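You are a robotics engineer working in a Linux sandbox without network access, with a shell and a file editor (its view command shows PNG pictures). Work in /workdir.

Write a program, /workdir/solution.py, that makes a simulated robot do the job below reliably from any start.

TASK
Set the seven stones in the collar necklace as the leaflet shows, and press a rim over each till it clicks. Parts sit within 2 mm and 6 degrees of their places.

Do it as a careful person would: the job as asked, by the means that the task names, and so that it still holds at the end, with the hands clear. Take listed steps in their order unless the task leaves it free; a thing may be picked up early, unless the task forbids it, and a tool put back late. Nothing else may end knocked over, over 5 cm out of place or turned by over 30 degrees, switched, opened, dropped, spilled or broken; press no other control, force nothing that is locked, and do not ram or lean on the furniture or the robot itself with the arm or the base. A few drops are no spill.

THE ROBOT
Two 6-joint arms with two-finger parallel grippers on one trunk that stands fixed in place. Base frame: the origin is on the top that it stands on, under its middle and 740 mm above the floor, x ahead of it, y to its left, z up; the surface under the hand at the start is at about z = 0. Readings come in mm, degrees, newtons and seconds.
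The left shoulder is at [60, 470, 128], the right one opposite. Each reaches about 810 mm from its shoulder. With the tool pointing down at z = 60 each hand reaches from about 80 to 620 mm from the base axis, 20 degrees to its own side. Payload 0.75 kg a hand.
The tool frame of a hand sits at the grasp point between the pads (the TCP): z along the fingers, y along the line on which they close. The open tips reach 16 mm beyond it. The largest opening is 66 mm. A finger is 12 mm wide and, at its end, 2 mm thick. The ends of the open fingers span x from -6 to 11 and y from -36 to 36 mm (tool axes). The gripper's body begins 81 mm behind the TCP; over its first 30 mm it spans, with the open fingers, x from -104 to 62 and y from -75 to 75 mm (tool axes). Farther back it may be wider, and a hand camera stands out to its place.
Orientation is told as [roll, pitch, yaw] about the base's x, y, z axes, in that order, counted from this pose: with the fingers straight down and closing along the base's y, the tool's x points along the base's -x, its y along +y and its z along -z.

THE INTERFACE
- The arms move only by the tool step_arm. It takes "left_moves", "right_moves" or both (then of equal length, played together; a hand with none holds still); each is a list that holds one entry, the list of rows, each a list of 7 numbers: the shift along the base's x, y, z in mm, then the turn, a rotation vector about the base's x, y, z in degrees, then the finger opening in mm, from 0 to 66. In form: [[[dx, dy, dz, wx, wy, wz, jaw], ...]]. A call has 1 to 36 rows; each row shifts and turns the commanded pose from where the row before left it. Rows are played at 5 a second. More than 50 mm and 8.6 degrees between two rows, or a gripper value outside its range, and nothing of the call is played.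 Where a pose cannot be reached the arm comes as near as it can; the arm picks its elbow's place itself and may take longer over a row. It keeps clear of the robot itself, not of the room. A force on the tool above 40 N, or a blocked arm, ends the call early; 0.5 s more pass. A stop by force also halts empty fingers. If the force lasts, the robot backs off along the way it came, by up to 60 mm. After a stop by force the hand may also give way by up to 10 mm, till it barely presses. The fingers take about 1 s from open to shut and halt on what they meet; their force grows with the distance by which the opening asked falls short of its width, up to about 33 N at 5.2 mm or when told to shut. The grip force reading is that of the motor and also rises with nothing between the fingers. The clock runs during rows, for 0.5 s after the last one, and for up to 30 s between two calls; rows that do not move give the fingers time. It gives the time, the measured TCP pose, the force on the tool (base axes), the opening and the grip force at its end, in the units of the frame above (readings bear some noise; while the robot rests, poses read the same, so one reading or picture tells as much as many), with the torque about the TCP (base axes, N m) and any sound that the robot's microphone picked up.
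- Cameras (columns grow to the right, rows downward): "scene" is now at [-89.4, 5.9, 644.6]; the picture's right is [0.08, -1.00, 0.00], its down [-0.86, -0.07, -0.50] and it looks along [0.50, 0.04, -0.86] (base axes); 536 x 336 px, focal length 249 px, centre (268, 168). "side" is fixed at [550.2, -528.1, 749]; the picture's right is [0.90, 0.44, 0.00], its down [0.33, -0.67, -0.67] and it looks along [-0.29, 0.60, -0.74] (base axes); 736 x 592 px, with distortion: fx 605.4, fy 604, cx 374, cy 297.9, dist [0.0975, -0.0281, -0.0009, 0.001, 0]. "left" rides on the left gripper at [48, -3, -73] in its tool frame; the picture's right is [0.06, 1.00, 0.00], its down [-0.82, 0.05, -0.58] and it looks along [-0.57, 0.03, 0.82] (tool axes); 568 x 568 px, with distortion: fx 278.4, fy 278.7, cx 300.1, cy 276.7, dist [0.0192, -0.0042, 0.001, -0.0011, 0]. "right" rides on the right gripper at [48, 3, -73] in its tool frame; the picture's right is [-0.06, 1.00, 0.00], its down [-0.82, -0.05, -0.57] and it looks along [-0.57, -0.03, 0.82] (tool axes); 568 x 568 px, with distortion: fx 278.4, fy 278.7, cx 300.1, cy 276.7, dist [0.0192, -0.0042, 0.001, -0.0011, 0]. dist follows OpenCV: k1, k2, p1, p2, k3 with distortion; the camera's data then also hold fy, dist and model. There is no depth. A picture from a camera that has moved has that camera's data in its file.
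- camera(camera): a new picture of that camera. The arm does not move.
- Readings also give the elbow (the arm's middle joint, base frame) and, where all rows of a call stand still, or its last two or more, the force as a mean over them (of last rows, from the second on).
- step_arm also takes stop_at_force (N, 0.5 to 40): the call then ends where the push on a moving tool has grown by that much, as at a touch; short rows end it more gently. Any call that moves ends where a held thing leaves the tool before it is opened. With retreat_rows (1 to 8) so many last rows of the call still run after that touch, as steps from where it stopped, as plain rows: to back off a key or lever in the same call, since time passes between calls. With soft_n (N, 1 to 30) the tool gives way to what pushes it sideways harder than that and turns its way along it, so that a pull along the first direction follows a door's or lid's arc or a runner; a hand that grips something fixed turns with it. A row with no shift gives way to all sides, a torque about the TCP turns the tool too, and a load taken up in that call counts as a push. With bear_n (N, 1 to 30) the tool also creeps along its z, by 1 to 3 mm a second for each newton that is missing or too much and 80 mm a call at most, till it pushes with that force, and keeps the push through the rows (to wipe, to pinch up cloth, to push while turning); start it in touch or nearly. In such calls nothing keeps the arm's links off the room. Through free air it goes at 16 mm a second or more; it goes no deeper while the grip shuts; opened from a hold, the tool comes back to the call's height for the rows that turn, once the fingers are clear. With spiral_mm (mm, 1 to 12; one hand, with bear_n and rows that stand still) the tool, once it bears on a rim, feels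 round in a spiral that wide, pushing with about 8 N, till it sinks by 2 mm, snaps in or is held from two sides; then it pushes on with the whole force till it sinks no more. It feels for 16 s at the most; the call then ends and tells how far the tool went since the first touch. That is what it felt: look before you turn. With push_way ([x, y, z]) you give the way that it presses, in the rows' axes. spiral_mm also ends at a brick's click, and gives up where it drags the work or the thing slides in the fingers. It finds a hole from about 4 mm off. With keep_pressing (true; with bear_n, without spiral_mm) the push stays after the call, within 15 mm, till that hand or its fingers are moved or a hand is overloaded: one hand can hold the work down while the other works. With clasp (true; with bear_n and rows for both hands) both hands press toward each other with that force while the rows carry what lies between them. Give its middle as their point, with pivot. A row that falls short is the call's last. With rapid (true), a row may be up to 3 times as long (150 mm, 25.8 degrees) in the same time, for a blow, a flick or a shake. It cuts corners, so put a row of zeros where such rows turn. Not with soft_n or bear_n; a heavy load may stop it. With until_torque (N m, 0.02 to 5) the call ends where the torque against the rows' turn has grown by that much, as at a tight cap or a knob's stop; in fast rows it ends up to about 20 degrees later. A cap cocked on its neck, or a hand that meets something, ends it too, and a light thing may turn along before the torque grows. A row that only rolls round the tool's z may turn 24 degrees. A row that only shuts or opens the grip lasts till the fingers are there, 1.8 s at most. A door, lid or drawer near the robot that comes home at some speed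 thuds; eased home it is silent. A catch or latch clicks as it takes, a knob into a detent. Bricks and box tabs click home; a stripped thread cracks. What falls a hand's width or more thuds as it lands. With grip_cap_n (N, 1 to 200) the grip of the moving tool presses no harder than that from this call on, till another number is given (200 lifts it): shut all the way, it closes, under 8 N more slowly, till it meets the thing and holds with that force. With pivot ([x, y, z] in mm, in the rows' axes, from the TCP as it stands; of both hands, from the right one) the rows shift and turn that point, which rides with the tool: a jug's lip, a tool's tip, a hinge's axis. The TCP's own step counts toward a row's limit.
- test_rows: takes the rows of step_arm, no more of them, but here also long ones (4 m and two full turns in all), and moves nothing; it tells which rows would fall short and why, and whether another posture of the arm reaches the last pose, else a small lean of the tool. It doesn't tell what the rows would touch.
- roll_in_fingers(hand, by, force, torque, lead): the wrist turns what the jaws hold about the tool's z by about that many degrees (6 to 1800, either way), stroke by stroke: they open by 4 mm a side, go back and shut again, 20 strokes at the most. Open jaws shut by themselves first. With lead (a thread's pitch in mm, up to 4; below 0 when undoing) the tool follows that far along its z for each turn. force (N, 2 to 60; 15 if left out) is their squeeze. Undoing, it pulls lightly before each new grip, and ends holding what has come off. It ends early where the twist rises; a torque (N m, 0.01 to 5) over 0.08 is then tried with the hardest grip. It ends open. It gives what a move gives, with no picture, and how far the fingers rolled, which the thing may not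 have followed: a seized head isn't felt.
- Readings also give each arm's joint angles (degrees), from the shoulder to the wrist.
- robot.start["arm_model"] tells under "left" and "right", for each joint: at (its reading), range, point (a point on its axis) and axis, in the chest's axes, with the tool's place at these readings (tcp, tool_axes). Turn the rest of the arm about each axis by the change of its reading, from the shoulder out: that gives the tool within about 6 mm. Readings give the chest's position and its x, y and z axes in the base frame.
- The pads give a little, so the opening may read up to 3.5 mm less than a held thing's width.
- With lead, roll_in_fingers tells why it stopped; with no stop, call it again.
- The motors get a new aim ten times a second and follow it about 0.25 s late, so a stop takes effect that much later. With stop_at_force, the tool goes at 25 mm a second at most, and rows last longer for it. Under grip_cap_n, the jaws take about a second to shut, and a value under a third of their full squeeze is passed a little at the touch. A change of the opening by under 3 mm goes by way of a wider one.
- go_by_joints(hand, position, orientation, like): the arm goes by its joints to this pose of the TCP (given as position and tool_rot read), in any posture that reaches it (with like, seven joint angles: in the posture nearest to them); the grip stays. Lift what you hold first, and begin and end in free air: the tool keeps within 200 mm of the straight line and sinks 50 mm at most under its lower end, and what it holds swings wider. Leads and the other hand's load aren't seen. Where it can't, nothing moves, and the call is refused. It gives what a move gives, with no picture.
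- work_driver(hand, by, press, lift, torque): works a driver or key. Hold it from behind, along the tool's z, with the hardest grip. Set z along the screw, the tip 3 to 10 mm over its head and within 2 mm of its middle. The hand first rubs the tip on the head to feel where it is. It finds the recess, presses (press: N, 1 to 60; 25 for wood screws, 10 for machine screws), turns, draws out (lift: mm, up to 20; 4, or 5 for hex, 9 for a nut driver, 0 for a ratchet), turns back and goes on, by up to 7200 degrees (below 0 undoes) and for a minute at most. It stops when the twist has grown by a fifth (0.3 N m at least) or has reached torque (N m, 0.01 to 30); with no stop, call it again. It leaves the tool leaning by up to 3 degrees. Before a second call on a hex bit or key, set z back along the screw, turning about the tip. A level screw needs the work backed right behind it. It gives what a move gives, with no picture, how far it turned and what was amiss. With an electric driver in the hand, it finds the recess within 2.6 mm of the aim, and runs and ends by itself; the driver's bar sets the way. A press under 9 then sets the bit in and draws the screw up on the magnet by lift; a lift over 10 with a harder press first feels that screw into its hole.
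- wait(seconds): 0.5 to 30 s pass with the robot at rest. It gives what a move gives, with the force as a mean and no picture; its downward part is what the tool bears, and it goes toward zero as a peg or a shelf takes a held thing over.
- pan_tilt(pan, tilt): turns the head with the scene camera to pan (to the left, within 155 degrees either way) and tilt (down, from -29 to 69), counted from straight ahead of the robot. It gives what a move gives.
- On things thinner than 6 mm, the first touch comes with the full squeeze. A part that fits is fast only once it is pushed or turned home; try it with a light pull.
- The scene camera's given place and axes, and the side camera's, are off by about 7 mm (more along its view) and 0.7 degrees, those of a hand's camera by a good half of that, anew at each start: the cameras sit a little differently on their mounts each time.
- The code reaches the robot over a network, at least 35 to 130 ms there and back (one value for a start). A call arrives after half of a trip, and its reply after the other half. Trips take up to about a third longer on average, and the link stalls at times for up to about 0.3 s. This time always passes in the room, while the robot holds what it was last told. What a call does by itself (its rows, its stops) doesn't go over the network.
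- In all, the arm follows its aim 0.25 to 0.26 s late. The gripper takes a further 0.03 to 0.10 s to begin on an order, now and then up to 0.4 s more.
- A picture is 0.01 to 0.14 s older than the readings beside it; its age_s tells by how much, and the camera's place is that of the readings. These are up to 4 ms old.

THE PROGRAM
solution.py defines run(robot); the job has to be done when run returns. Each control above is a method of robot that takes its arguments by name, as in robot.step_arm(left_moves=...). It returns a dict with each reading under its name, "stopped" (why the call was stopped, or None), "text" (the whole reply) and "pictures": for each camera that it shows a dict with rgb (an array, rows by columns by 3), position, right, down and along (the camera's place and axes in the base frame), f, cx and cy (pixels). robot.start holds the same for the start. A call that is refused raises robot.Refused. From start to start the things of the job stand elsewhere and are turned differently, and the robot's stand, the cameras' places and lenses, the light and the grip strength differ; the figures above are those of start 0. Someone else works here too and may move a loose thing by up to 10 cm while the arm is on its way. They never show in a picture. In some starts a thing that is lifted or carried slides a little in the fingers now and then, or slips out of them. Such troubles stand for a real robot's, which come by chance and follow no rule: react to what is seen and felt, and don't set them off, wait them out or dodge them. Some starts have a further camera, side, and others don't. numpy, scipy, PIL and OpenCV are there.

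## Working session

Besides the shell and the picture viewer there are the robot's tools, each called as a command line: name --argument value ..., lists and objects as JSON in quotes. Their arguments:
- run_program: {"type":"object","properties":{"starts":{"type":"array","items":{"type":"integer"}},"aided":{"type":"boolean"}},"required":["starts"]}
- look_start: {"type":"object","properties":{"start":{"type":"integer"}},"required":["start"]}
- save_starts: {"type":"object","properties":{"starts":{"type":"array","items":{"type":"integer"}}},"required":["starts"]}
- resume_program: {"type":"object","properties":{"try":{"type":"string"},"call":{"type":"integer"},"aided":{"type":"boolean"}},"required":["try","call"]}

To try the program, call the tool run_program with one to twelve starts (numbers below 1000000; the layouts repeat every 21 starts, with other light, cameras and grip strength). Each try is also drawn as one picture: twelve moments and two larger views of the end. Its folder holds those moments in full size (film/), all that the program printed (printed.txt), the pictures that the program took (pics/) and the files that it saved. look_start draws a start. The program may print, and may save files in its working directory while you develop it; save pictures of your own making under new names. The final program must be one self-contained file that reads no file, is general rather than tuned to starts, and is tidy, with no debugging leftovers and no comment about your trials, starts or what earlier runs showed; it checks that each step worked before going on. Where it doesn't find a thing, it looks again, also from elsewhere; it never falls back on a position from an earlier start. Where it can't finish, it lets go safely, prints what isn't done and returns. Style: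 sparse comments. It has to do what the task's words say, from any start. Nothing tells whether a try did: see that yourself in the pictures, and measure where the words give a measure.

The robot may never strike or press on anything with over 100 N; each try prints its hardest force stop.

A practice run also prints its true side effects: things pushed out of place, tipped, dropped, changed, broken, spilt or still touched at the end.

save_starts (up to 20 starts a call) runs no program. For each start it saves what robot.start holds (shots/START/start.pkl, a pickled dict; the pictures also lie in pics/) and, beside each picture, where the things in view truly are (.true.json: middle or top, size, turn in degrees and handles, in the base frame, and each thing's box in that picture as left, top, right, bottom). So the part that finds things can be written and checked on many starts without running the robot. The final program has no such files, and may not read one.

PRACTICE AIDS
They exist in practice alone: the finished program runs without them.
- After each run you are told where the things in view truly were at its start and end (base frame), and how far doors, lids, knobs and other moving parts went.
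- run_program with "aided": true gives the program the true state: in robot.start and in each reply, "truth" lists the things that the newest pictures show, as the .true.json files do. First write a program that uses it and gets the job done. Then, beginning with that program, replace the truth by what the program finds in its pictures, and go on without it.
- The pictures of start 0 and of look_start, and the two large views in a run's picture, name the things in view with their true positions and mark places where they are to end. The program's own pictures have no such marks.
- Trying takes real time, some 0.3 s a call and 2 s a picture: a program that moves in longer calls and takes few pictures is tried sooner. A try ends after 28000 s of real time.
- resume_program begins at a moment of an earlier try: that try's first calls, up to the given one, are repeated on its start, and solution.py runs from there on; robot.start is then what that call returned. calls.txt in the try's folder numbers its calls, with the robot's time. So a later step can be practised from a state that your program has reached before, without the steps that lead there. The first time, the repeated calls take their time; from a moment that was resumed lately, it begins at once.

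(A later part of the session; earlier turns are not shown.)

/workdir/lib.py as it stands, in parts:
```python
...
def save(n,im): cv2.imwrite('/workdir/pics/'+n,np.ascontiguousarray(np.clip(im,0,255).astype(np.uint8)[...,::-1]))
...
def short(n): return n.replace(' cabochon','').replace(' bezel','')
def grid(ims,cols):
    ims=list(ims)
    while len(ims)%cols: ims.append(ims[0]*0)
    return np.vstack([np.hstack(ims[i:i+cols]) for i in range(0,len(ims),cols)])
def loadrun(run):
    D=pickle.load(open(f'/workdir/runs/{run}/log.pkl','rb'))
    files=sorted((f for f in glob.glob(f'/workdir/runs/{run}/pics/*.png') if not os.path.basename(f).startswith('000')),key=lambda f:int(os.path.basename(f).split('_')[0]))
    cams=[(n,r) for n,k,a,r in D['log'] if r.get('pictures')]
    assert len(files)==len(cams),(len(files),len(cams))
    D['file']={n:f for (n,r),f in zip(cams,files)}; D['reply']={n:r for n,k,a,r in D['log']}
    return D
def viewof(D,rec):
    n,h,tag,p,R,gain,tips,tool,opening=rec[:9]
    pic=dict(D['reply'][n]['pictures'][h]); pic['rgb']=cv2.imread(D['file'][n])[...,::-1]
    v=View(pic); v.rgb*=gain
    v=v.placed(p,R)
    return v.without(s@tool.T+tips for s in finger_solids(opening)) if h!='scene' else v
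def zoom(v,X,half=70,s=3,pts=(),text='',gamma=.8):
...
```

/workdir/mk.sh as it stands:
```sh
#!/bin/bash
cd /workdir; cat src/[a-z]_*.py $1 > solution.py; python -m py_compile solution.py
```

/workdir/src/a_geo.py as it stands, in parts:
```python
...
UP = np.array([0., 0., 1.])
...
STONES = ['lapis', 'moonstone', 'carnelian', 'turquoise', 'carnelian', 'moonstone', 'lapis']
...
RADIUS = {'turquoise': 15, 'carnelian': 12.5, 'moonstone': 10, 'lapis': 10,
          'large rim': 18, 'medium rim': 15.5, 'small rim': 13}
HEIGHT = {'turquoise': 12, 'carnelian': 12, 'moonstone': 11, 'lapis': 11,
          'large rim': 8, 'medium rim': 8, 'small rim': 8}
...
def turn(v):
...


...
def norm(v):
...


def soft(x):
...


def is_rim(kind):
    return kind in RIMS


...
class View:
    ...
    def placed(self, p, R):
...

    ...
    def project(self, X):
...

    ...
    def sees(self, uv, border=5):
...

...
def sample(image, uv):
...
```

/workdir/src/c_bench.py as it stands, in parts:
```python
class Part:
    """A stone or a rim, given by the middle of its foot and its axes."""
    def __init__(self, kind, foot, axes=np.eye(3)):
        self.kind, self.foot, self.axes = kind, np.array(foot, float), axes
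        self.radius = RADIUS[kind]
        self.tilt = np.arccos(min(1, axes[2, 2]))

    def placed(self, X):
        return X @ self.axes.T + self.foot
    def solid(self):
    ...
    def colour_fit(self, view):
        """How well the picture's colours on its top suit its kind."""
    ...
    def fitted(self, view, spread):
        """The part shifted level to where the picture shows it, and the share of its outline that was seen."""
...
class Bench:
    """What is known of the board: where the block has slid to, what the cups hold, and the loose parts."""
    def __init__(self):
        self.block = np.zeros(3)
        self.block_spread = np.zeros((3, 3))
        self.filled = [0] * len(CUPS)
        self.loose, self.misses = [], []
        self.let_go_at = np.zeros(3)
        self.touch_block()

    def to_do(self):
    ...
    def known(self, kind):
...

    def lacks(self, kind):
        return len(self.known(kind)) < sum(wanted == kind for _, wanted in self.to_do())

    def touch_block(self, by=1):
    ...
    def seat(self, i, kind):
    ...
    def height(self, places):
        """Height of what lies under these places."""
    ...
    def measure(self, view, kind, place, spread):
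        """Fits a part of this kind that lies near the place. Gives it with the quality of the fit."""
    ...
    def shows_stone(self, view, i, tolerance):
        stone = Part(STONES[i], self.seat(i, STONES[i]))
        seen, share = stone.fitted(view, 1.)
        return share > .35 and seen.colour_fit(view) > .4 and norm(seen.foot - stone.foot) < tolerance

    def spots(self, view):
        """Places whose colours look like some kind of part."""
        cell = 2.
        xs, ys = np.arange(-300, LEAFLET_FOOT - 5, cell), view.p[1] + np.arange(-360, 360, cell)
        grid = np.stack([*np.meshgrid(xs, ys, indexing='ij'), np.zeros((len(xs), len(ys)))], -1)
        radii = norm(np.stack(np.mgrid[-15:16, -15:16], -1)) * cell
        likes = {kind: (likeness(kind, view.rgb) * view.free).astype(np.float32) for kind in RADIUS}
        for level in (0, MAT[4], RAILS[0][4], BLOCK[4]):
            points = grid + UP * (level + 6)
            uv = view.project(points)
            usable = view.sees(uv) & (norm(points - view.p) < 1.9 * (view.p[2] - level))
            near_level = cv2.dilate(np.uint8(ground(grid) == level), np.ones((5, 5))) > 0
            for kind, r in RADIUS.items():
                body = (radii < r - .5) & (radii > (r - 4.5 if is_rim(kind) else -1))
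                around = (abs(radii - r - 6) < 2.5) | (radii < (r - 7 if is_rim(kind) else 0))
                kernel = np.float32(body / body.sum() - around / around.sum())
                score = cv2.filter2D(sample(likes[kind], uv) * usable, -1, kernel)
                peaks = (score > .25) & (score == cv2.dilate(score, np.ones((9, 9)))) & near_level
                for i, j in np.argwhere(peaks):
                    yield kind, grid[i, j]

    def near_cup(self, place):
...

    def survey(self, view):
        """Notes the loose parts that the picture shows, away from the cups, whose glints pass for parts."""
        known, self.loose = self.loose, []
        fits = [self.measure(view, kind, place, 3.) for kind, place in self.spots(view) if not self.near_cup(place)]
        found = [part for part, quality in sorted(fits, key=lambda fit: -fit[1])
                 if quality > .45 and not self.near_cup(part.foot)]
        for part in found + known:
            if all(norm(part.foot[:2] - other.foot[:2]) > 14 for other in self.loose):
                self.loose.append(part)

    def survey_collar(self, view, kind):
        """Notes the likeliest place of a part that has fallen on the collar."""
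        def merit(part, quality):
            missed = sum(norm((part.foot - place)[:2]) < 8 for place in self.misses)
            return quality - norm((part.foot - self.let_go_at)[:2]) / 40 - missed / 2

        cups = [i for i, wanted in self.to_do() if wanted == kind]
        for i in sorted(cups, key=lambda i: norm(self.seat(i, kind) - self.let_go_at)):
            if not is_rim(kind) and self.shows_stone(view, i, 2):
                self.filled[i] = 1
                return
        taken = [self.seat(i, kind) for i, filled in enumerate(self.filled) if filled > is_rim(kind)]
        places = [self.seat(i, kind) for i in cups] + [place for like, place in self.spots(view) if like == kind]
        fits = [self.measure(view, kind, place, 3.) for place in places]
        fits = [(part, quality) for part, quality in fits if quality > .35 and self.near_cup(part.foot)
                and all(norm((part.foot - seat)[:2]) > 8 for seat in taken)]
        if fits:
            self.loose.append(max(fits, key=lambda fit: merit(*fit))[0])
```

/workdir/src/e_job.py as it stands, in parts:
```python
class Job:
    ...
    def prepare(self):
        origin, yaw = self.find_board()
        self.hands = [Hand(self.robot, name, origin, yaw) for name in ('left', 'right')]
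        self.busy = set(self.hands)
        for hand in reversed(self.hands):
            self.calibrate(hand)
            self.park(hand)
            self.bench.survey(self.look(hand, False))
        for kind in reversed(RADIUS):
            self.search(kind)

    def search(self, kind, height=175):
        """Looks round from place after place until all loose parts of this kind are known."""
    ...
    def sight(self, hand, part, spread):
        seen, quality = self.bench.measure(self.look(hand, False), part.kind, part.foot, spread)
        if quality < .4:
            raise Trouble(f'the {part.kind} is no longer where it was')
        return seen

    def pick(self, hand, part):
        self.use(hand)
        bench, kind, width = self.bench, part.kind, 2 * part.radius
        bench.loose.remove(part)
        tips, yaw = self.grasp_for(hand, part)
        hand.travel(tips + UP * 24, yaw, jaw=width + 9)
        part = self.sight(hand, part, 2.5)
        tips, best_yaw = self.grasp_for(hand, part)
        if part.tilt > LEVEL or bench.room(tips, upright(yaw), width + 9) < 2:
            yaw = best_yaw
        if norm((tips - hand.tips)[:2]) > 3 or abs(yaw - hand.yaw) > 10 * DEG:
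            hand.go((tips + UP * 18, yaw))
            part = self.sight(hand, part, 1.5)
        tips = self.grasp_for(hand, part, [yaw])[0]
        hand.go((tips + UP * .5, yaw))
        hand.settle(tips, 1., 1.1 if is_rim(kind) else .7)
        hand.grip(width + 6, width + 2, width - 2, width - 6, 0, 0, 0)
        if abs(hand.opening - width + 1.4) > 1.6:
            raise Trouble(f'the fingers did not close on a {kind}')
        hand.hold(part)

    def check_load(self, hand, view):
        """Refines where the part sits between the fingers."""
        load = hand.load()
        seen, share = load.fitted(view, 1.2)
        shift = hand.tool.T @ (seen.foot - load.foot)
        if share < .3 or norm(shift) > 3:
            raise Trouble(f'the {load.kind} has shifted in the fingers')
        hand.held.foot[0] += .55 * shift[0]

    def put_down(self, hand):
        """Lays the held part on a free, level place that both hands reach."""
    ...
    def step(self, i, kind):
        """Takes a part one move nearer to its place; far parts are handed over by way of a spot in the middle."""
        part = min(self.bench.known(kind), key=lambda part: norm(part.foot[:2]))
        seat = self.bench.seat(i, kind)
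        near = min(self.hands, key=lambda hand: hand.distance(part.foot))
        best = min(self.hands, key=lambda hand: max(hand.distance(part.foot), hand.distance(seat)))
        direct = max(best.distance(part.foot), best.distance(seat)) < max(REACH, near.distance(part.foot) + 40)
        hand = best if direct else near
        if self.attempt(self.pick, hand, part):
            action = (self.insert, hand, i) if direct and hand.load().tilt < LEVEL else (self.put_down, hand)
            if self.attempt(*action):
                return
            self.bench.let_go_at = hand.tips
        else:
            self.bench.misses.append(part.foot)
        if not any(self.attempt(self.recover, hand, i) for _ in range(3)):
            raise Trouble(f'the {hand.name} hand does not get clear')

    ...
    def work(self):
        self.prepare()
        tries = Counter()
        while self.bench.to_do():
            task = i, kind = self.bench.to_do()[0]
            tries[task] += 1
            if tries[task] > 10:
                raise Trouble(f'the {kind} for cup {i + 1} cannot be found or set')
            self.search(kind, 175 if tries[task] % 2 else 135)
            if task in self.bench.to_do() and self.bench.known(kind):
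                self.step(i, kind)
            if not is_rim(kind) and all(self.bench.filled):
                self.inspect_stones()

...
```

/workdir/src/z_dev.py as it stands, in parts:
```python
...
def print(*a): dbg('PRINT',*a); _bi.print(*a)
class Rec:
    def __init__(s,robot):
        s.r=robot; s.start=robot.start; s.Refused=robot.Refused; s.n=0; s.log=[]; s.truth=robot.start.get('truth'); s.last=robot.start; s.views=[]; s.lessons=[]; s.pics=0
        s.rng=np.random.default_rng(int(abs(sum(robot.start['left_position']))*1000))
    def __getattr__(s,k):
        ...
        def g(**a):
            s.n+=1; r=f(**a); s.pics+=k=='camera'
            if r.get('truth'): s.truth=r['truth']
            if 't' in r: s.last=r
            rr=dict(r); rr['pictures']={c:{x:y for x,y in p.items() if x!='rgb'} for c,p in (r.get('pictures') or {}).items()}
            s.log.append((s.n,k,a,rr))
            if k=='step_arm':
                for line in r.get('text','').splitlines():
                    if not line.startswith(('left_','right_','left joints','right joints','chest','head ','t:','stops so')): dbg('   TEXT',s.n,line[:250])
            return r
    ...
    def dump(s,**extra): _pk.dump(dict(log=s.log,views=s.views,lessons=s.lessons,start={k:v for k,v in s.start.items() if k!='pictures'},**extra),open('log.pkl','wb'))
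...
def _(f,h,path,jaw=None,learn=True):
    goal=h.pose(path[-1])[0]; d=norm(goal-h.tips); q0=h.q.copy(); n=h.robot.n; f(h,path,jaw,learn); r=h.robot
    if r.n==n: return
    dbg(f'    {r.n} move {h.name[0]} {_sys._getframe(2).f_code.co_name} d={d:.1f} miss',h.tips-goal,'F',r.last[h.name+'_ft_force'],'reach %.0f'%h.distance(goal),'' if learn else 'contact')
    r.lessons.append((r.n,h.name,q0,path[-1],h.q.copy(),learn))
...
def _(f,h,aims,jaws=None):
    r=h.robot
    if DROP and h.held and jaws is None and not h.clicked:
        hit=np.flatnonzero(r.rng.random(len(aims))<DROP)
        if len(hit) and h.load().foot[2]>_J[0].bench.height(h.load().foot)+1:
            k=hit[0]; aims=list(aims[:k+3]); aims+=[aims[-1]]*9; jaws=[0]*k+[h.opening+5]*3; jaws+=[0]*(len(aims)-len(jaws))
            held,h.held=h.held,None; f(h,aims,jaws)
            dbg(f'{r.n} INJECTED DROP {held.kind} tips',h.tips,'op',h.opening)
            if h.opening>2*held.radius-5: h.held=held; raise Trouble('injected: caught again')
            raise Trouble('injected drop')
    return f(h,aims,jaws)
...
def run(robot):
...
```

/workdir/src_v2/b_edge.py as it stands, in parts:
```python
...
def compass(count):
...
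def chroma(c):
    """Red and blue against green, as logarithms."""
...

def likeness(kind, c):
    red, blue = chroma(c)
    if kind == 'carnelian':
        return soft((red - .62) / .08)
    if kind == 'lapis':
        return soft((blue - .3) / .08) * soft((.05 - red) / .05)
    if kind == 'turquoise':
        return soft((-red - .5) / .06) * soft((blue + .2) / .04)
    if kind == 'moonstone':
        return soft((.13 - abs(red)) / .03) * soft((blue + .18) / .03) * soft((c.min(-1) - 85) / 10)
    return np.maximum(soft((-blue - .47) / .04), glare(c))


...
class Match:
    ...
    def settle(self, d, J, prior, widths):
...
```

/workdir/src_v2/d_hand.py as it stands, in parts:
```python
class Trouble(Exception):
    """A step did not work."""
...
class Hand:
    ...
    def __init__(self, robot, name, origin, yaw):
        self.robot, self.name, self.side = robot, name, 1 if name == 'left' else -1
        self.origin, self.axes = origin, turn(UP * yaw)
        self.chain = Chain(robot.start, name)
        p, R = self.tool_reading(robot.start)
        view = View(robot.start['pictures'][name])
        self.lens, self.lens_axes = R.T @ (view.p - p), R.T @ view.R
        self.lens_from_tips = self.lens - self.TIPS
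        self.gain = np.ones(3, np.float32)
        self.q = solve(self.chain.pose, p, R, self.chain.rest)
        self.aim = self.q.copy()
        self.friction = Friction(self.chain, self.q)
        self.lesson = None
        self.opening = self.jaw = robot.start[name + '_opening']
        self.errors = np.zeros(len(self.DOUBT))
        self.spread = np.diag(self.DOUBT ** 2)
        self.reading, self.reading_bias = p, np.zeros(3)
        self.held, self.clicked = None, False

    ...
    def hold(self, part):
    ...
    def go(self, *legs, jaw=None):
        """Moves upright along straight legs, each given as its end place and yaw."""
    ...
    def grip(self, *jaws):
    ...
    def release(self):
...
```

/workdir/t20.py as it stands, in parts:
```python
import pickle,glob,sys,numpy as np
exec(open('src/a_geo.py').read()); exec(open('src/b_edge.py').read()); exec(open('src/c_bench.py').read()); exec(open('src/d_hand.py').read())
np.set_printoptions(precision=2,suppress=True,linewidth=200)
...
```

```bash
cd /workdir; cat > t50.py <<'E'
from lib import *
from multiprocessing import Pool
def one(run):
    D=loadrun(run); out=[]
    for rec in D['views']:
        n,h,tag,p,R,gain,tips,tool,opening,load,block,filled,loose=rec
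        if load or tag not in('insert','inspect_stones','recover'): continue
        b=Bench(); b.block=block; b.filled=filled; v=None
        for i in (1,5,0,3,2):
            if filled[i]==2: continue
            s=Part(STONES[i],b.seat(i,STONES[i]))
            near=norm((tips-s.foot)[:2])<6 and tips[2]<70
            if not(near or tag=='inspect_stones' or (filled[i]==0 and i in(1,5) and tag=='insert')): continue
            v=v or viewof(D,rec)
            seen,share=s.fitted(v,1.)
            r,hh=s.radius,HEIGHT[s.kind]
            uv=v.project(seen.placed(np.concatenate([compass(24)*r*.25+UP*(hh-1.5),compass(24)*r*.55+UP*(hh-3)])))
            if v.sees(uv).sum()<11: continue
            c=sample(v.rgb,uv[v.sees(uv)]); red,blue=chroma(c)
            out.append((run,n,tag,i,filled[i],near,share,norm(seen.foot-s.foot),seen.colour_fit(v),np.median(red),np.median(blue),np.median(c.min(-1)),zoom(v,s.foot+UP*6,45,2,text=f'{run[9:]} {n} {seen.colour_fit(v):.2f}')))
    return out
runs=[os.path.basename(r) for r in sorted(glob.glob('runs/015*'))]
rows=sum(Pool(6).map(one,runs),[])
pickle.dump(rows,open('t50.pkl','wb'))
for kind in dict.fromkeys(STONES):
  for f in (0,1):
    for near in (True,False):
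        g=np.array([r[6:12] for r in rows if STONES[r[3]]==kind and r[4]==f and r[5]==near])
        if len(g): print(kind,f,near,len(g),'\n',np.percentile(g,[0,10,50,90,100],axis=0).T)
g=sorted([r for r in rows if STONES[r[3]]=='moonstone' and r[4]==1],key=lambda r:r[8])
for r in g[:10]: print(r[:6],np.array(r[6:12]))
save('t50.png',grid([r[-1] for r in g[:10]],5))
E
python3 t50.py | paste - - - - - - - | cut -c1-330
```

```text
lapis 1 True 13 	 [[ 0.89  0.93  0.98  1.    1.  ]	 [ 0.16  0.26  0.53  0.74  1.57]	 [ 0.49  0.54  0.71  0.74  0.8 ]	 [-0.1  -0.08 -0.05 -0.01  0.  ]	 [ 0.34  0.36  0.45  0.5   0.54]	 [36.29 39.42 43.48 55.64 61.73]]
lapis 1 False 12 	 [[ 0.94  0.95  0.98  1.    1.  ]	 [ 0.02  0.13  0.41  0.57  0.6 ]	 [ 0.9   0.93  0.94  0.96  0.98]	 [-0.28 -0.26 -0.22 -0.2  -0.15]	 [ 0.64  0.66  0.7   0.72  0.72]	 [52.32 53.68 56.51 67.97 93.08]]
moonstone 0 False 46 	 [[  0.41   0.43   0.61   0.93   1.  ]	 [  0.09   0.33   0.7    1.22   3.57]	 [  0.     0.     0.11   0.45   0.63]	 [ -0.08  -0.03   0.25   0.34   0.36]	 [ -1.11  -0.91  -0.83  -0.2    0.01]	 [  7.14  26.26  47.53 208.62 249.71]]
moonstone 1 True 26 	 [[  0.7    0.86   0.95   0.99   1.  ]	 [  0.2    0.29   0.4    0.83   0.91]	 [  0.34   0.4    0.61   0.77   0.9 ]	 [  0.03   0.04   0.06   0.09   0.09]	 [ -0.18  -0.17  -0.14  -0.11  -0.09]	 [ 82.48  94.12 117.75 144.75 170.35]]
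moonstone 1 False 24 	 [[  0.75   0.79   0.95   1.     1.  ]	 [  0.05   0.11   0.27   0.59   0.7 ]	 [  0.71   0.81   0.93   0.96   0.97]	 [ -0.03  -0.01   0.02   0.04   0.07]	 [ -0.14  -0.12  -0.08  -0.06  -0.01]	 [127.74 140.55 182.87 214.31 248.84]]
carnelian 1 True 12 	 [[ 0.91  0.91  0.97  1.    1.  ]	 [ 0.08  0.13  0.27  0.46  0.64]	 [ 0.8   0.82  0.85  0.87  0.89]	 [ 0.82  0.83  0.91  0.94  0.94]	 [-0.42 -0.4  -0.36 -0.33 -0.31]	 [22.23 24.46 32.07 34.7  43.8 ]]
carnelian 1 False 12 	 [[ 0.84  0.85  0.89  0.97  1.  ]	 [ 0.11  0.15  0.42  1.65  1.9 ]	 [ 0.91  0.91  0.92  0.93  0.94]	 [ 0.92  0.95  1.    1.02  1.05]	 [-0.51 -0.47 -0.43 -0.4  -0.38]	 [27.08 27.47 31.7  35.44 57.38]]
turquoise 1 True 13 	 [[ 0.91  0.93  1.    1.    1.  ]	 [ 0.1   0.11  0.33  0.64  1.89]	 [ 0.59  0.69  0.76  0.81  0.82]	 [-0.82 -0.8  -0.74 -0.69 -0.62]	 [-0.15 -0.13 -0.11 -0.09 -0.09]	 [27.58 37.08 42.28 52.95 57.19]]
turquoise 1 False 12 	 [[ 0.97  0.98  1.    1.    1.  ]	 [ 0.1   0.12  0.26  0.42  0.55]	 [ 0.79  0.81  0.84  0.86  0.88]	 [-0.88 -0.86 -0.8  -0.74 -0.72]	 [-0.13 -0.13 -0.11 -0.09 -0.08]	 [42.99 45.08 49.11 56.33 78.08]]
('015_start43', 133, 'insert', 1, 1, np.True_) [  0.7    0.91   0.34   0.09  -0.18 127.6 ]	('015_start43', 115, 'insert', 1, 1, np.True_) [  0.92   0.38   0.37   0.09  -0.18 119.23]	('015_start47', 107, 'insert', 1, 1, np.True_) [ 0.8   0.35  0.4   0.07 -0.13 82.48]	('015_start43', 149, 'insert', 1, 1, np.True_) [  0.84   0.72  
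('015_start52', 93, 'insert', 1, 1, np.True_) [  0.98   0.58   0.51   0.07  -0.16 117.35]	('015_start46', 102, 'insert', 1, 1, np.True_) [ 0.95  0.27  0.51  0.06 -0.15 96.73]	('015_start45', 103, 'insert', 5, 1, np.True_) [  0.94   0.72   0.55   0.08  -0.16 117.37]				
```

View /workdir/pics/t50.png

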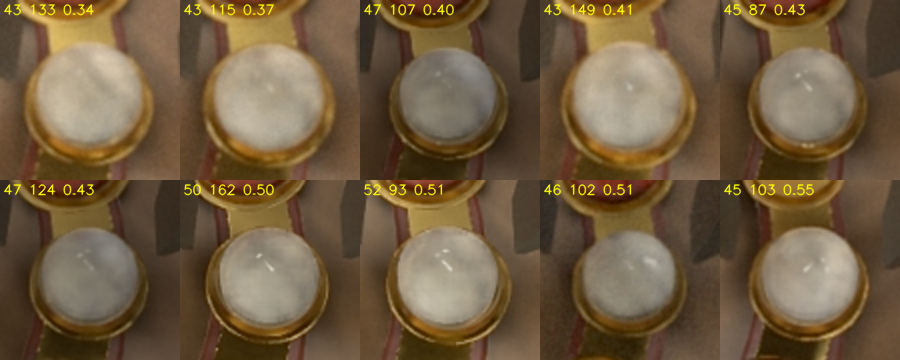

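```bash
cd /workdir; cat > t51.py <<'E'
from lib import *
from multiprocessing import Pool
import re
def one(run):
    try: D=loadrun(run)
    except Exception as e: return []
    out=[]; txt=open(f'runs/{run}/dev.txt').read().splitlines(); last=None
    recs={r[0]:r for r in D['views']}
    for l in txt:
        m=re.match(r'\s+(\d+) look',l)
        if m: last=int(m[1])
        m=re.search(r'hold (.*?) \[(.*?)\] tilt',l)
        if m:
            rec=recs[last]; v=viewof(D,rec); part=Part(m[1],np.array(m[2].split(),float))
            seen,share=part.fitted(v,1.)
            r,hh=part.radius,HEIGHT[part.kind]
            rings=[(r-2.5,hh)] if is_rim(part.kind) else [(r*.25,hh-1.5),(r*.55,hh-3)]
            uv=v.project(seen.placed(np.concatenate([compass(24)*a+UP*b for a,b in rings])))
            c=sample(v.rgb,uv[v.sees(uv)]); red,blue=chroma(c)
            out.append((run,last,part.kind,share,seen.colour_fit(v),np.median(red),np.median(blue),np.median(c.min(-1))))
    return out
runs=[os.path.basename(r) for r in sorted(glob.glob('runs/01[345]*'))]
rows=sum(Pool(6).map(one,runs),[])
for kind in RADIUS:
    g=np.array([r[3:] for r in rows if r[2]==kind]); print(kind,len(g),*np.percentile(g,[0,3,50,97,100],axis=0).T)
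E
python3 t51.py
```

```text
turquoise 40 [0.88 0.91 0.99 1.   1.  ] [0.63 0.65 0.8  0.9  0.9 ] [-0.97 -0.97 -0.79 -0.64 -0.63] [-0.13 -0.13 -0.11 -0.08 -0.07] [32.3  32.46 44.27 57.96 66.09]
carnelian 87 [0.83 0.92 1.   1.   1.  ] [0.76 0.81 0.85 0.89 0.9 ] [0.76 0.82 0.93 1.01 1.06] [-0.5  -0.46 -0.37 -0.29 -0.26] [14.13 18.25 29.85 45.67 57.56]
moonstone 97 [0.64 0.89 1.   1.   1.  ] [0.41 0.45 0.84 0.93 0.94] [0.01 0.02 0.04 0.07 0.11] [-0.17 -0.16 -0.11 -0.08 -0.08] [ 88.72  97.16 143.51 185.85 205.77]
lapis 100 [0.84 0.89 0.98 1.   1.  ] [0.57 0.63 0.79 0.94 0.95] [-0.19 -0.16 -0.1  -0.03 -0.01] [0.39 0.43 0.53 0.64 0.66] [25.05 27.31 43.11 62.72 80.06]
large rim 38 [0.52 0.54 0.72 0.83 0.84] [0.85 0.88 0.97 1.   1.  ] [0.23 0.23 0.27 0.32 0.36] [-0.94 -0.93 -0.84 -0.76 -0.75] [18.95 19.49 31.09 50.58 53.74]
medium rim 71 [0.5  0.51 0.66 0.79 0.91] [0.83 0.88 0.96 1.   1.  ] [0.2  0.22 0.27 0.33 0.35] [-0.95 -0.93 -0.83 -0.73 -0.71] [12.49 16.15 26.79 52.5  55.54]
small rim 165 [0.53 0.58 0.73 0.86 0.91] [0.86 0.91 0.97 1.   1.  ] [-0.07  0.11  0.3   0.34  0.35] [-1.02 -0.99 -0.91 -0.59 -0.16] [  8.33  10.67  20.59 113.7  215.41]
```

```bash
cd /workdir; python3 - <<'E'
def sub(f,a,b):
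    s=open(f).read(); assert s.count(a)==1,(f,a,s.count(a)); open(f,'w').write(s.replace(a,b))
sub('src/b_edge.py' if 'def likeness' in open('src/b_edge.py').read() else 'src/a_geo.py',"soft((.13 - abs(red)) / .03) * soft((blue + .18) / .03) * soft((c.min(-1) - 85) / 10)","soft((.135 - abs(red)) / .03) * soft((blue + .2) / .035) * soft((c.min(-1) - 78) / 12)")
sub('src/c_bench.py',"seen.colour_fit(view) > .4","seen.colour_fit(view) > .1")
sub('src/e_job.py',"if quality < .4:","if quality < .3:")
E
for s in 47; do grep -B16 -A40 "did not close" runs/015_start$s/dev.txt | grep -v "    [0-9]* move" | cut -c1-250; done; grep -h -A3 "no longer" runs/015_start4[59]/dev.txt | cut -c1-200;  grep -h -A12 "no longer" runs/015_start4[59]/dev.txt | grep "truth unk"; grep -B12 -A5 "slipped" runs/015_start44/dev.txt | cut -c1-200
```

```text
  284 look r  tips [-48.68 -63.86  58.52] yaw 137 lean [-0.16 -0.17] corr [-0.07 -0.34 -0.11] 82 0.71 blk [ 0.09 -0.51  0.18] op 25.1
  fit check_load insert small rim shift [-0.29  0.3   0.  ] share 0.73 truth-model [0.14 0.38 0.17] tilt 1
  286 look r  tips [-46.36 -61.61  48.13] yaw 137 lean [-0.01  0.11] corr [ 0.28 -0.03  0.06] 80 0.66 blk [ 0.08 -0.38  0.17] op 25.1
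   TEXT 289 heard: snap
    290 PRESS 2 [-0.49 -0.6  -1.2 ] [4.2, 8.5, 10.8]
  release at [-46.72 -63.16  37.26] tips [-47.09 -62.79  38.95]
292 t=608 PICK right small rim [ -35.42 -228.84   16.2 ] 
  294 look r  tips [ -35.99 -228.61   41.75] yaw 90 lean [-0.04 -0.02] corr [-0.03  0.1  -0.27] 379 0.65 blk [-0.09 -0.66 -0.03] op 35.0
  296 look r  tips [ -35.22 -229.78   44.58] yaw 90 lean [0.23 0.3 ] corr [ 0.01 -0.17  0.04] 399 0.69 blk [-0.08 -0.68 -0.04] op 35.0
PRINT the fingers did not close on a small rim
298 t=619 RECOVER right 0 
  release at None tips [ -35.98 -233.16   25.38]
  302 look r  tips [ -36.03 -233.41  139.78] yaw 90 lean [-0.01 -0.01] corr [-0.41 -0.06 -0.22] 657 0.78 blk [-0.03 -0.38  0.05] op 65.3
  survey () [1, 2, 2, 2, 2, 2, 1] [('small ', -35, -229, 16, 0), ('small ', -35, -275, 16, 0), ('moonst', -294, -85, 0, 0), ('small ', -35, -245, 16, 0)]
  truth unknown []
302 t=627 PICK right small rim [ -35.03 -229.25   16.2 ] 
  304 look r  tips [ -34.88 -228.7    42.12] yaw 90 lean [-0.03  0.05] corr [-0.01  0.29  0.09] 381 0.66 blk [ 0.   -0.51 -0.  ] op 34.6
  306 look r  tips [ -35.12 -231.3    43.88] yaw 90 lean [0.21 0.33] corr [-0.07 -0.23 -0.28] 397 0.68 blk [-0.04 -0.62 -0.02] op 34.6
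PRINT the small rim is no longer where it was
306 t=634 RECOVER right 0 
  309 look r  tips [ -36.58 -231.64  140.52] yaw 90 lean [-0.01  0.09] corr [-0.2   0.11 -0.21] 659 0.78 blk [-0.03 -0.37  0.04] op 65.3
  survey () [1, 2, 2, 2, 2, 2, 1] [('small ', -35, -275, 16, 0), ('small ', -35, -229, 16, 0), ('moonst', -294, -85, 0, 0), ('small ', -35, -245, 16, 0)]
  truth unknown []
309 t=639 PICK right small rim [ -35.02 -229.27   16.2 ] 
  311 look r  tips [ -36.23 -229.99   42.17] yaw 90 lean [-0.1  -0.13] corr [ 0.15 -0.04  0.02] 389 0.67 blk [-0.04 -0.42  0.01] op 34.6
  hold small rim [ -35.49 -233.62   22.36] tilt 29 offset [1.82 0.   1.04] op 24.8 truth-model [-0.51  4.62 -6.36] tilt 0
313 t=649 PUT_DOWN right 
  315 look r  tips [ -3.98 -27.44  49.74] yaw 90 lean [-0.03  0.08] corr [-0.25 -0.14 -0.21] 217 0.76 blk [-0.04 -0.36  0.08] op 24.8
  release at [ -4.31 -30.32  39.04] tips [ -4.31 -28.49  40.05]
317 t=659 PICK left small rim [ -4.31 -30.32  32.5 ] 
  320 look l  tips [ -5.86 -30.98  61.78] yaw -75 lean [ 0.16 -0.21] corr [-0.21 -0.03 -0.04] 187 0.83 blk [-0.07  0.04  0.04] op 35.0
  322 look l  tips [ -4.81 -24.43  49.58] yaw -75 lean [-0.13  0.18] corr [-0.19  0.19  0.11] 184 0.82 blk [-0.02 -0.05  0.02] op 35.0
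  hold small rim [ -4.44 -24.85  32.5 ] tilt 0 offset [-0.67  0.    0.24] op 25.1 truth-model [ 1.44 -0.15 -0.5 ] tilt 0
325 t=678 INSERT left 0 [-22.35  78.81  37.3 ]
PRINT the turquoise is no longer where it was
28 t=58 RECOVER left 3 
    29 move l go d=64.7 miss [ 0.24 -0.11 -0.46] F [5.0, -3.1, 1.0] reach 398 
    30 move l go d=40.5 miss [ 0.17  0.31 -0.22] F [6.6, -3.9, 2.5] reach 399 
--
PRINT the turquoise is no longer where it was
28 t=52 RECOVER left 3 
    29 move l go d=73.4 miss [-0.03 -1.18  0.36] F [2.3, -6.2, 2.4] reach 377 
    30 move l go d=39.6 miss [ 0.15 -0.21 -1.04] F [-0.4, 3.5, -3.3] reach 378 
  truth unknown []
  truth unknown [('turquo', -170, 225, 0, 0)]
  truth unknown [('turquo', -170, 225, 0, 0)]
    95 move r nudge d=12.3 miss [0.42 0.93 2.3 ] F [-4.6, -10.1, -2.8] reach 540 contact
    96 move r nudge d=2.4 miss [0.29 0.66 3.42] F [-7.8, -14.7, -2.2] reach 541 contact
    97 move r nudge d=3.5 miss [-0.15 -0.03  2.55] F [-6.0, -13.4, -2.3] reach 541 contact
  release at [-17.02  14.23  34.39] tips [-17.01  13.54  36.07]
98 t=194 PICK right carnelian [-17.02  14.23  32.5 ] 
    99 move r go d=20.7 miss [-1.45 -1.18 -2.44] F [-4.0, -6.8, -4.5] reach 541 
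  100 look r  tips [-17.88  12.95  55.98] yaw 75 lean [-0.13 -0.48] corr [-0.14 -0.11 -0.31] 258 0.75 blk [-0.35 -0.36  0.05] op 33.9
    101 move r go d=21.4 miss [-0.08  0.5   2.33] F [-6.7, -11.8, -3.6] reach 542 
    102 move r nudge d=2.9 miss [ 0.48 -0.67 -0.01] F [-0.2, -1.3, -1.6] reach 542 
  hold carnelian [-16.19  14.42  32.5 ] tilt 0 offset [0.72 0.   4.39] op 23.3 truth-model [1.19 1.58 0.5 ] tilt 0
103 t=204 INSERT right 4 [-66.26 -36.77  37.8 ]
   TEXT 104 stopped in row 8 (right hand): the held thing left the tool; the commanded pose is now the measured one
PRINT the carnelian slipped out of the fingers
104 t=206 RECOVER right 4 
  release at None tips [-19.42   9.9   70.17]
    106 move r go d=30.7 miss [2.68 3.56 6.4 ] F [-1.9, -3.9, -2.9] reach 538 
    107 move r go d=33.6 miss [0.51 0.78 4.64] F [-9.7, -16.1, -7.9] reach 542 
  108 look r  tips [-15.27  15.48 144.68] yaw 78 lean [0.01 0.39] corr [0.38 0.14 0.02] 477 0.78 blk [-0.11 -0.26  0.01] op 66.0
```

```bash
cd /workdir; cat > t52.py <<'E'
from lib import *
import re
rows=[]
for run in sorted(glob.glob('runs/01[345]*')):
    try: D=pickle.load(open(run+'/log.pkl','rb'))
    except: continue
    log={n:(k,a,r) for n,k,a,r in D['log']}
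    for n,(k,a,r) in log.items():
        if k!='step_arm': continue
        key=list(a)[0]; rws=a[key][0]; h=key.split('_')[0]
        if len(rws)==7 and rws[-1][6]==0 and rws[0][6]>0 and abs(np.array(rws)[:,:6]).max()<1e-6:
            pr=log[n-1][2]
            if h+'_position' not in pr: continue
            d=np.subtract(r[h+'_position'],pr[h+'_position']); p=np.array(r[h+'_position'])
            reach=norm(p[:2]-(60,470 if h=='left' else -470))
            rows.append((run[5:],n,rws[0][6]-6,reach,p[2],*d,r[h+'_opening']-rws[0][6]+6,*pr[h+'_ft_force']))
A=np.array([r[2:] for r in rows])
for w in sorted(set(A[:,0])):
    g=A[A[:,0]==w]; print(w,len(g),'dz',np.percentile(g[:,5],[0,10,50,90,97,100]),'op',np.percentile(g[:,6],[0,10,50,90,100]))
for r in rows:
    if r[7]>1 and r[2] in(20,25,30): print(r[:2],np.array(r[2:]))
E
python3 t52.py
```

```text
20.0 197 dz [-0.7   0.    0.2   0.4   1.32  3.  ] op [-1.8 -1.7 -1.6 -1.4 -1.1]
25.0 88 dz [-0.6   0.    0.2   0.5   1.71  8.8 ] op [-25.    -1.63  -1.6   -1.5   -1.3 ]
26.0 176 dz [-1.2  0.   0.2  0.4  0.8  2.7] op [-26.   -1.3  -1.1  -1.   -0.8]
30.0 41 dz [0.  0.1 0.2 0.5 1.  6.3] op [-30.   -1.8  -1.6  -1.5  -1.4]
31.0 81 dz [-1.1  0.   0.2  1.4  4.4  5.5] op [-31.  -31.   -1.2  -1.   -1. ]
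36.0 70 dz [-0.1   0.    0.3   7.1   7.39  7.5 ] op [-36.  -36.   -1.4  -1.2  -1. ]
('013_start14', 124) [ 20.   527.17  53.8    0.9    0.     1.5   -1.6   -8.3  -13.4   -5.1 ]
('013_start19', 50) [ 25.   480.61  35.9    0.5   -0.2    1.1   -1.5   -4.8    4.2   -2.2 ]
('013_start23', 111) [ 20.   541.14  52.4    0.6    1.1    1.7   -1.5   -2.2   -5.3   -1.4 ]
('013_start25', 76) [ 25.   550.45  58.6    0.7    1.8    8.8  -25.    -9.3  -14.4   -4.6 ]
('013_start25', 133) [ 20.   553.02  49.1    0.     0.7    1.6   -1.5    1.5    2.7   -0.6 ]
('014_start29', 33) [ 30.   179.91  29.9    0.5   -1.9    6.3  -30.     0.9   -1.6   -4.6 ]
('014_start37', 124) [ 20.   524.35  58.    -0.3    0.     1.2   -1.6   -1.1   -2.9   -3.1 ]
('015_start30', 41) [ 30.  536.4  55.3   0.    0.1   1.1  -1.5  -5.5   7.4  -3.6]
('015_start30', 121) [ 20.  538.1  55.4  -0.5  -0.1   1.3  -1.6  -3.9   6.5  -2.8]
('015_start43', 72) [ 25.   516.53  51.9    0.4    0.5    2.2   -1.6   -4.5  -10.1   -3.5 ]
('015_start43', 124) [ 20.   463.44  60.     0.3   -0.6    3.    -1.5   -5.3    8.4   -4.5 ]
('015_start43', 140) [ 20.   465.29  58.3    0.    -0.1    1.6   -1.5   -4.8    7.1   -2.6 ]
('015_start44', 103) [ 25.   540.05  51.8    0.5    1.2    2.7   -1.7   -0.2   -1.3   -1.6 ]
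('015_start44', 113) [ 25.   544.29  50.6   -0.3   -0.1    1.3   -1.7   -1.6   -4.9   -1.8 ]
('015_start46', 79) [ 25.  537.   50.7  -0.1   0.6   1.4  -1.6  -1.9  -4.   -0.8]
('015_start47', 115) [ 20.   417.01  56.2   -0.1   -0.6    1.6   -1.5    1.3   -3.3   -1.  ]
```

```bash
cd /workdir; python3 - <<'E'
def sub(f,a,b):
    s=open(f).read(); assert s.count(a)==1,(f,a,s.count(a)); open(f,'w').write(s.replace(a,b))
f='src/c_bench.py'
sub(f,"""        self.loose, self.misses = [], []
""","""        self.loose, self.misses, self.robot_feet = [], [], []
""")
sub(f,"""    def lacks(self, kind):
        return len(self.known(kind)) < sum(wanted == kind for _, wanted in self.to_do())
""","""    def missed(self, part):
        \"\"\"How often a grasp has failed at this part's place.\"\"\"
        return sum(norm((part.foot - place)[:2]) < 8 for place in self.misses)

    def lacks(self, kind):
        trusted = [part for part in self.known(kind) if self.missed(part) < 2]
        return len(trusted) < sum(wanted == kind for _, wanted in self.to_do())
""")
sub(f,"""        def merit(part, quality):
            missed = sum(norm((part.foot - place)[:2]) < 8 for place in self.misses)
            return quality - norm((part.foot - self.let_go_at)[:2]) / 40 - missed / 2

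""","""        def merit(part, quality):
            return quality - norm((part.foot - self.let_go_at)[:2]) / 40 - self.missed(part) / 2

""")
sub(f,"""            if all(norm(part.foot[:2] - other.foot[:2]) > 14 for other in self.loose):
                self.loose.append(part)
""","""            self.note(part)
""")
sub(f,"""    def survey(self, view):""","""    def note(self, part):
        if all(norm((part.foot - other.foot)[:2]) > part.radius + other.radius - 5 for other in self.loose):
            self.loose.append(part)

    def survey(self, view):""")
sub(f,"self.loose.append(max(fits, key=lambda fit: merit(*fit))[0])","self.note(max(fits, key=lambda fit: merit(*fit))[0])")
sub(f,"""        likes = {kind""","""        clear = np.all([norm(grid - foot) > 115 for foot in self.robot_feet], 0)
        likes = {kind""")
sub(f,"& near_level\n","& near_level & clear\n")
f='src/e_job.py'
sub(f,"""        self.busy = set(self.hands)
""","""        self.busy = set(self.hands)
        feet = [np.zeros(3)] + [hand.chain.points[0] * (1, 1, 0) for hand in self.hands]
        self.bench.robot_feet = (feet - origin) @ turn(UP * yaw)
""")
sub(f,"key=lambda part: norm(part.foot[:2]))","key=lambda part: (self.bench.missed(part) // 2, norm(part.foot[:2])))")
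sub(f,"""        hand.go((tips + UP * .5, yaw))
        hand.settle(tips, 1., 1.1 if is_rim(kind) else .7)
        hand.grip(width + 6, width + 2, width - 2, width - 6, 0, 0, 0)
        if abs(hand.opening - width + 1.4) > 1.6:
            raise Trouble(f'the fingers did not close on a {kind}')
        hand.hold(part)
""","""        hand.go((tips + UP * .5, yaw))
        self.close_on(hand, part, tips)

    def close_on(self, hand, part, tips):
        \"\"\"Grips a part; anew and lower if the fingers ride up on it.\"\"\"
        width, tolerance = 2 * part.radius, 1.1 if is_rim(part.kind) else .7
        for lower in (0, .6, 1.2):
            if lower:
                hand.release()
            hand.settle(tips - UP * lower, 1., tolerance)
            hand.grip(width + 6, width + 2, width - 2, width - 6, 0, 0, 0)
            if abs(hand.opening - width + 1.4) > 1.6:
                raise Trouble(f'the fingers did not close on a {part.kind}')
            if hand.tips[2] < tips[2] + 2.6 * tolerance:
                break
        hand.hold(part)
""")
sub(f,"tries[task] > 10","tries[task] > 12")
E
cat > t53.py <<'E'
from lib import *
from multiprocessing import Pool
import re
def one(run):
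    try: D=loadrun(run)
    except Exception as e: return []
    out=[]; txt=open(f'runs/{run}/dev.txt').read().splitlines(); last=None
    recs={r[0]:r for r in D['views']}
    T0=D['start']['truth']; B=next((t for T in [T0]+[l[3].get('truth') or [] for l in D['log']] for t in T if 'block' in t['name']))
    origin=np.r_[B['centre'][:2],0]
    for l in txt:
        m=re.match(r'\s+(\d+) look',l)
        if m: last=int(m[1])
        if l.startswith('  survey') and 'collar' not in l and not re.match(r"  survey \('",l):
            rec=recs[last]; v=viewof(D,rec); b=Bench(); b.block=rec[10]; b.filled=rec[11]
            b.robot_feet=np.array([(0,0,0),(60,470,0),(60,-470,0)])-origin
            T=[(short(t['name']),np.subtract(t['centre'][:2],origin[:2])) for t in D['reply'][last].get('truth',[])]
            fits=[b.measure(v,k,p,3.) for k,p in b.spots(v) if not b.near_cup(p)]
            for part,q in sorted(fits,key=lambda f:-f[1]):
                if q>.3 and not b.near_cup(part.foot):
                    n0=len(b.loose); b.note(part)
                    if len(b.loose)>n0:
                        true=any(k==part.kind and norm(p-part.foot[:2])<6 for k,p in T)
                        out.append((run,last,part.kind,part.foot,q,true,None if true else zoom(v,part.foot+UP*5,40,2,text=f'{part.kind[:5]} {q:.2f}')))
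    return out
runs=[os.path.basename(r) for r in sorted(glob.glob('runs/01[345]*'))]
rows=sum(Pool(8).map(one,runs),[])
for kind in RADIUS:
    print(kind,'true',np.percentile([r[4] for r in rows if r[2]==kind and r[5]],[0,3,10,50]),sum(r[2]==kind and r[5] for r in rows),'false',np.sort([r[4] for r in rows if r[2]==kind and not r[5]])[::-1][:12])
F=sorted([r for r in rows if not r[5]],key=lambda r:-r[4])[:24]
for r in F: print(r[:3],r[3].round(),'%.2f'%r[4])
save('t53.png',grid([r[-1] for r in F],8))
E
nproc; time python3 t53.py
```

```text
2
Still running in the background as job /tmp/bash_jobs.1000/45a37413df6b (pid 5454).
```

View /workdir/pics/t53.png

```text
The path /workdir/pics/t53.png does not exist. Please provide a valid path.
```

```bash
cat /tmp/bash_jobs.1000/45a37413df6b/stdout /tmp/bash_jobs.1000/45a37413df6b/stderr
```

```text
2
turquoise true [0.72 0.75 0.84 0.95] 68 false []
carnelian true [0.79 0.88 0.91 0.98] 142 false []
moonstone true [0.69 0.8  0.86 1.  ] 205 false [0.42 0.4  0.4  0.39 0.39 0.39 0.38 0.38 0.38 0.37 0.37 0.37]
lapis true [0.78 0.84 0.88 0.95] 229 false [0.47]
large rim true [0.57 0.69 0.71 0.8 ] 116 false [0.78 0.77 0.76 0.73 0.72 0.72 0.72 0.68 0.66 0.62 0.38 0.31]
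medium rim true [0.5  0.6  0.66 0.79] 255 false [0.75 0.74 0.74 0.72 0.71 0.71 0.7  0.7  0.69 0.68 0.68 0.68]
small rim true [0.42 0.57 0.68 0.81] 656 false [0.8  0.78 0.76 0.76 0.75 0.75 0.74 0.74 0.74 0.74 0.74 0.74]
('014_start39', 195, 'small rim') [ -36. -268.   16.] 0.80
('014_start39', 217, 'large rim') [  52. -200.   16.] 0.78
('014_start39', 217, 'small rim') [ -36. -268.   16.] 0.78
('014_start39', 236, 'large rim') [  51. -200.   16.] 0.77
('014_start39', 195, 'small rim') [ -36. -223.   16.] 0.76
('014_start39', 205, 'small rim') [ -36. -223.   16.] 0.76
('014_start39', 256, 'large rim') [  52. -200.   16.] 0.76
('014_start39', 217, 'small rim') [ -36. -223.   16.] 0.75
('014_start39', 256, 'small rim') [ -37. -223.   16.] 0.75
('014_start28', 70, 'medium rim') [  52. -205.   16.] 0.75
('014_start28', 105, 'small rim') [ -35. -177.   16.] 0.74
('014_start29', 53, 'small rim') [ -36. -223.   16.] 0.74
('014_start29', 279, 'small rim') [ -36. -177.   16.] 0.74
('014_start39', 205, 'small rim') [ -36. -268.   16.] 0.74
('014_start39', 246, 'small rim') [ -37. -268.   16.] 0.74
('014_start39', 285, 'medium rim') [  54. -203.   16.] 0.74
('015_start47', 46, 'medium rim') [  54. -203.   16.] 0.74
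('015_start47', 46, 'small rim') [ -36. -222.   16.] 0.74
('014_start28', 62, 'small rim') [ -35. -267.   16.] 0.73
('014_start28', 62, 'small rim') [ -35. -177.   16.] 0.73
('014_start28', 105, 'small rim') [ -35. -267.   16.] 0.73
('014_start39', 103, 'small rim') [  55. -265.   16.] 0.73
('014_start39', 236, 'small rim') [ -37. -223.   16.] 0.73
('014_start39', 266, 'large rim') [  51. -200.   16.] 0.73

real	11m53.679s
user	15m12.372s
sys	0m7.605s
```

View /workdir/pics/t53.png

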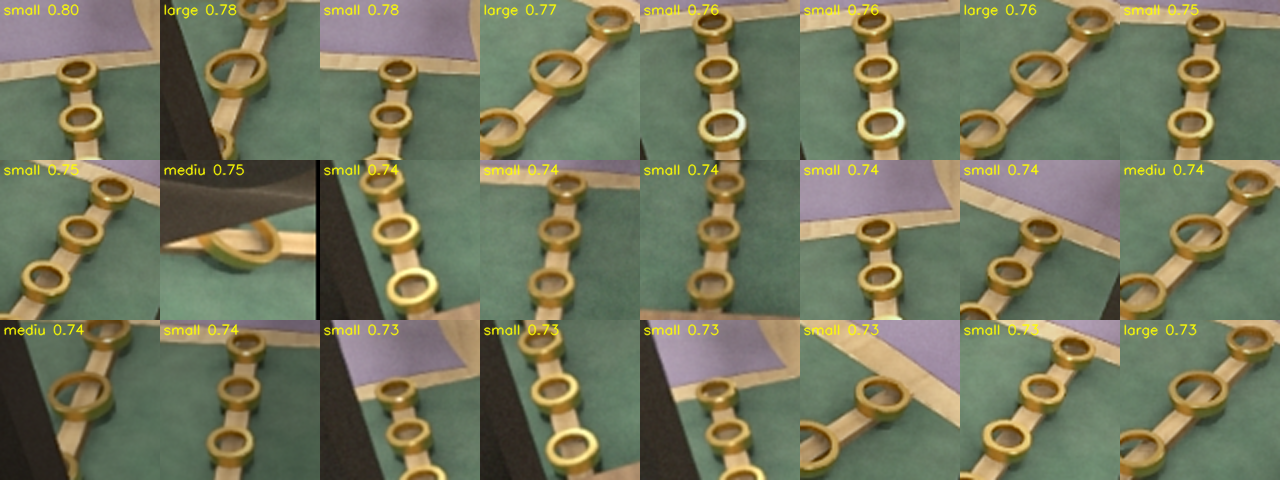

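```bash
cd /workdir; python3 - <<'E'
def sub(f,a,b):
    s=open(f).read(); assert s.count(a)==1,(f,a,s.count(a)); open(f,'w').write(s.replace(a,b))
f='src/c_bench.py'
sub(f,"""        self.tilt = np.arccos(min(1, axes[2, 2]))
""","""        self.tilt = np.arccos(min(1, axes[2, 2]))
        self.trust = 1.
""")
sub(f,"""        known, self.loose = self.loose, []
        fits = [self.measure(view, kind, place, 3.) for kind, place in self.spots(view) if not self.near_cup(place)]
        found = [part for part, quality in sorted(fits, key=lambda fit: -fit[1])
                 if quality > .45 and not self.near_cup(part.foot)]
        for part in found + known:
            self.note(part)
""","""        parts, self.loose = self.loose, []
        for kind, place in self.spots(view):
            part, quality = self.measure(view, kind, place, 3.)
            if quality > .48 and not self.near_cup(part.foot):
                part.trust = quality * view.sees(view.project(part.solid())).mean() / norm(part.foot - view.p)
                parts.append(part)
        for part in sorted(parts, key=lambda part: -part.trust):
            self.note(part)
""")
sub(f,"if score > .25" if False else "                for i, j in np.argwhere(peaks):","                for i, j in np.argwhere(peaks):")
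E
sed -i 's/^DROP=.*/DROP=1\/120/' src/z_dev.py; grep -n "jaws=\[0\]" src/z_dev.py; ./mk.sh; python3 -c "import solution"; rm -f dev.txt; grep -h -A8 INJECTED runs/015_start5[01]/dev.txt | cut -c1-160 | head -40
```

```text
54:            k=hit[0]; aims=list(aims[:k+3]); aims+=[aims[-1]]*9; jaws=[0]*k+[h.opening+5]*3; jaws+=[0]*(len(aims)-len(jaws))
67 INJECTED DROP carnelian tips [-64.88 -38.2   49.42] op 0.0
PRINT injected drop
67 t=130 RECOVER left 4 
  release at None tips [-64.88 -38.2   49.42]
    69 move l go d=50.5 miss [ 0.48 -0.52 -3.34] F [4.7, -12.0, 0.7] reach 505 
    70 move l go d=43.3 miss [-0.56 -0.36 -1.69] F [-0.3, 1.6, -2.8] reach 506 
  71 look l  tips [-66.84 -40.05 138.27] yaw -65 lean [-0.13  0.14] corr [ 0.29 -0.7  -0.06] 481 0.75 blk [-0.04  0.36  0.  ] op 65.5
  survey () [0, 0, 1, 1, 0, 0, 0] [('medium', 55, -144, 16, 0), ('small ', -36, -268, 16, 0), ('large ', 52, -201, 16, 0), ('small ', -36, -223, 16, 0), ('small
  truth unknown [('carnel', -66, -36, 38, 0), ('large ', 55, -206, 16, 0), ('small ', -35, -275, 16, 0), ('small ', -35, -229, 16, 0), ('small ', -35, -183, 16,
--
122 INJECTED DROP moonstone tips [-49.89  60.54  41.62] op 18.1
PRINT injected: caught again
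122 t=313 RECOVER left 1 
    123 move l go d=58.4 miss [-1.01 -1.37  0.66] F [3.2, -4.4, 1.4] reach 416 
  124 look l  tips [-50.64  59.14 100.96] yaw -137 lean [0.13 0.03] corr [0.15 0.11 0.15] 181 0.75 blk [ 0.04  0.28 -0.01] op 18.1
124 t=316 PUT_DOWN left 
    125 move l go d=113.2 miss [-0.37  0.76  1.16] F [2.8, -3.7, 0.2] reach 515 
  126 look l  tips [ -2.95 -27.66  44.95] yaw -90 lean [ 0.32 -0.05] corr [ 1.05 -0.74 -1.17] 101 0.44 blk [0.08 0.42 0.07] op 18.1
    127 move l nudge d=11.0 miss [-0.32  0.3   1.49] F [-6.0, 10.8, -4.1] reach 514 contact
--
141 INJECTED DROP moonstone tips [-47.44  62.43  40.91] op 18.3
PRINT injected: caught again
141 t=350 RECOVER left 1 
    142 move l go d=59.1 miss [ 0.54 -1.96 -1.23] F [4.5, -11.0, 2.9] reach 416 
  143 look l  tips [-46.79  60.65  98.9 ] yaw -136 lean [0.11 0.09] corr [-0.01  0.08  0.12] 173 0.71 blk [-0.14  0.3  -0.04] op 18.3
143 t=353 PUT_DOWN left 
    144 move l go d=111.8 miss [1.01 0.99 0.57] F [-2.1, 6.2, -1.4] reach 515 
  145 look l  tips [ -1.86 -27.32  44.7 ] yaw -90 lean [ 0.29 -0.27] corr [ 0.95 -0.96 -0.85] 95 0.42 blk [0.06 0.59 0.1 ] op 18.3
    146 move l nudge d=10.8 miss [-0.08 -0.02  1.67] F [1.1, -2.8, 0.4] reach 514 contact
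--
215 INJECTED DROP lapis tips [-22.94 -78.03  40.88] op 18.4
PRINT injected: caught again
215 t=503 RECOVER right 6 
    216 move r go d=59.1 miss [ 0.72  0.92 -2.69] F [-0.9, -0.4, -3.6] reach 466 
  217 look r  tips [-22.37 -76.75  97.58] yaw 156 lean [-0.07 -0.11] corr [0.01 0.33 0.46] 145 0.68 blk [-0.21  0.63 -0.05] op 18.4
217 t=506 PUT_DOWN right 
    218 move r go d=74.5 miss [-0.92  0.01  1.75] F [-1.1, -1.7, -0.5] reach 520 
  219 look r  tips [ -5.08 -26.35  47.12] yaw 90 lean [0.22 0.18] corr [ 0.13 -0.08 -0.06] 201 0.70 blk [-0.33  0.72  0.01] op 18.4
    220 move r nudge d=13.0 miss [0.47 0.35 2.33] F [-5.5, -11.4, -2.6] reach 518 contact
--
```

```bash
cd /workdir; python3 - <<'E'
def sub(f,a,b):
    s=open(f).read(); assert s.count(a)==1,(f,a,s.count(a)); open(f,'w').write(s.replace(a,b))
f='src/z_dev.py'
sub(f,"if len(hit) and h.load().foot[2]>_J[0].bench.height(h.load().foot)+1:","if len(hit) and len(aims)>12 and 2<hit[0]<len(aims)-4:")
sub(f,"DROP=1/120","DROP=1/130")
E
./mk.sh; python3 -c "import solution"; rm -f dev.txt
```

```text
(no output)
```

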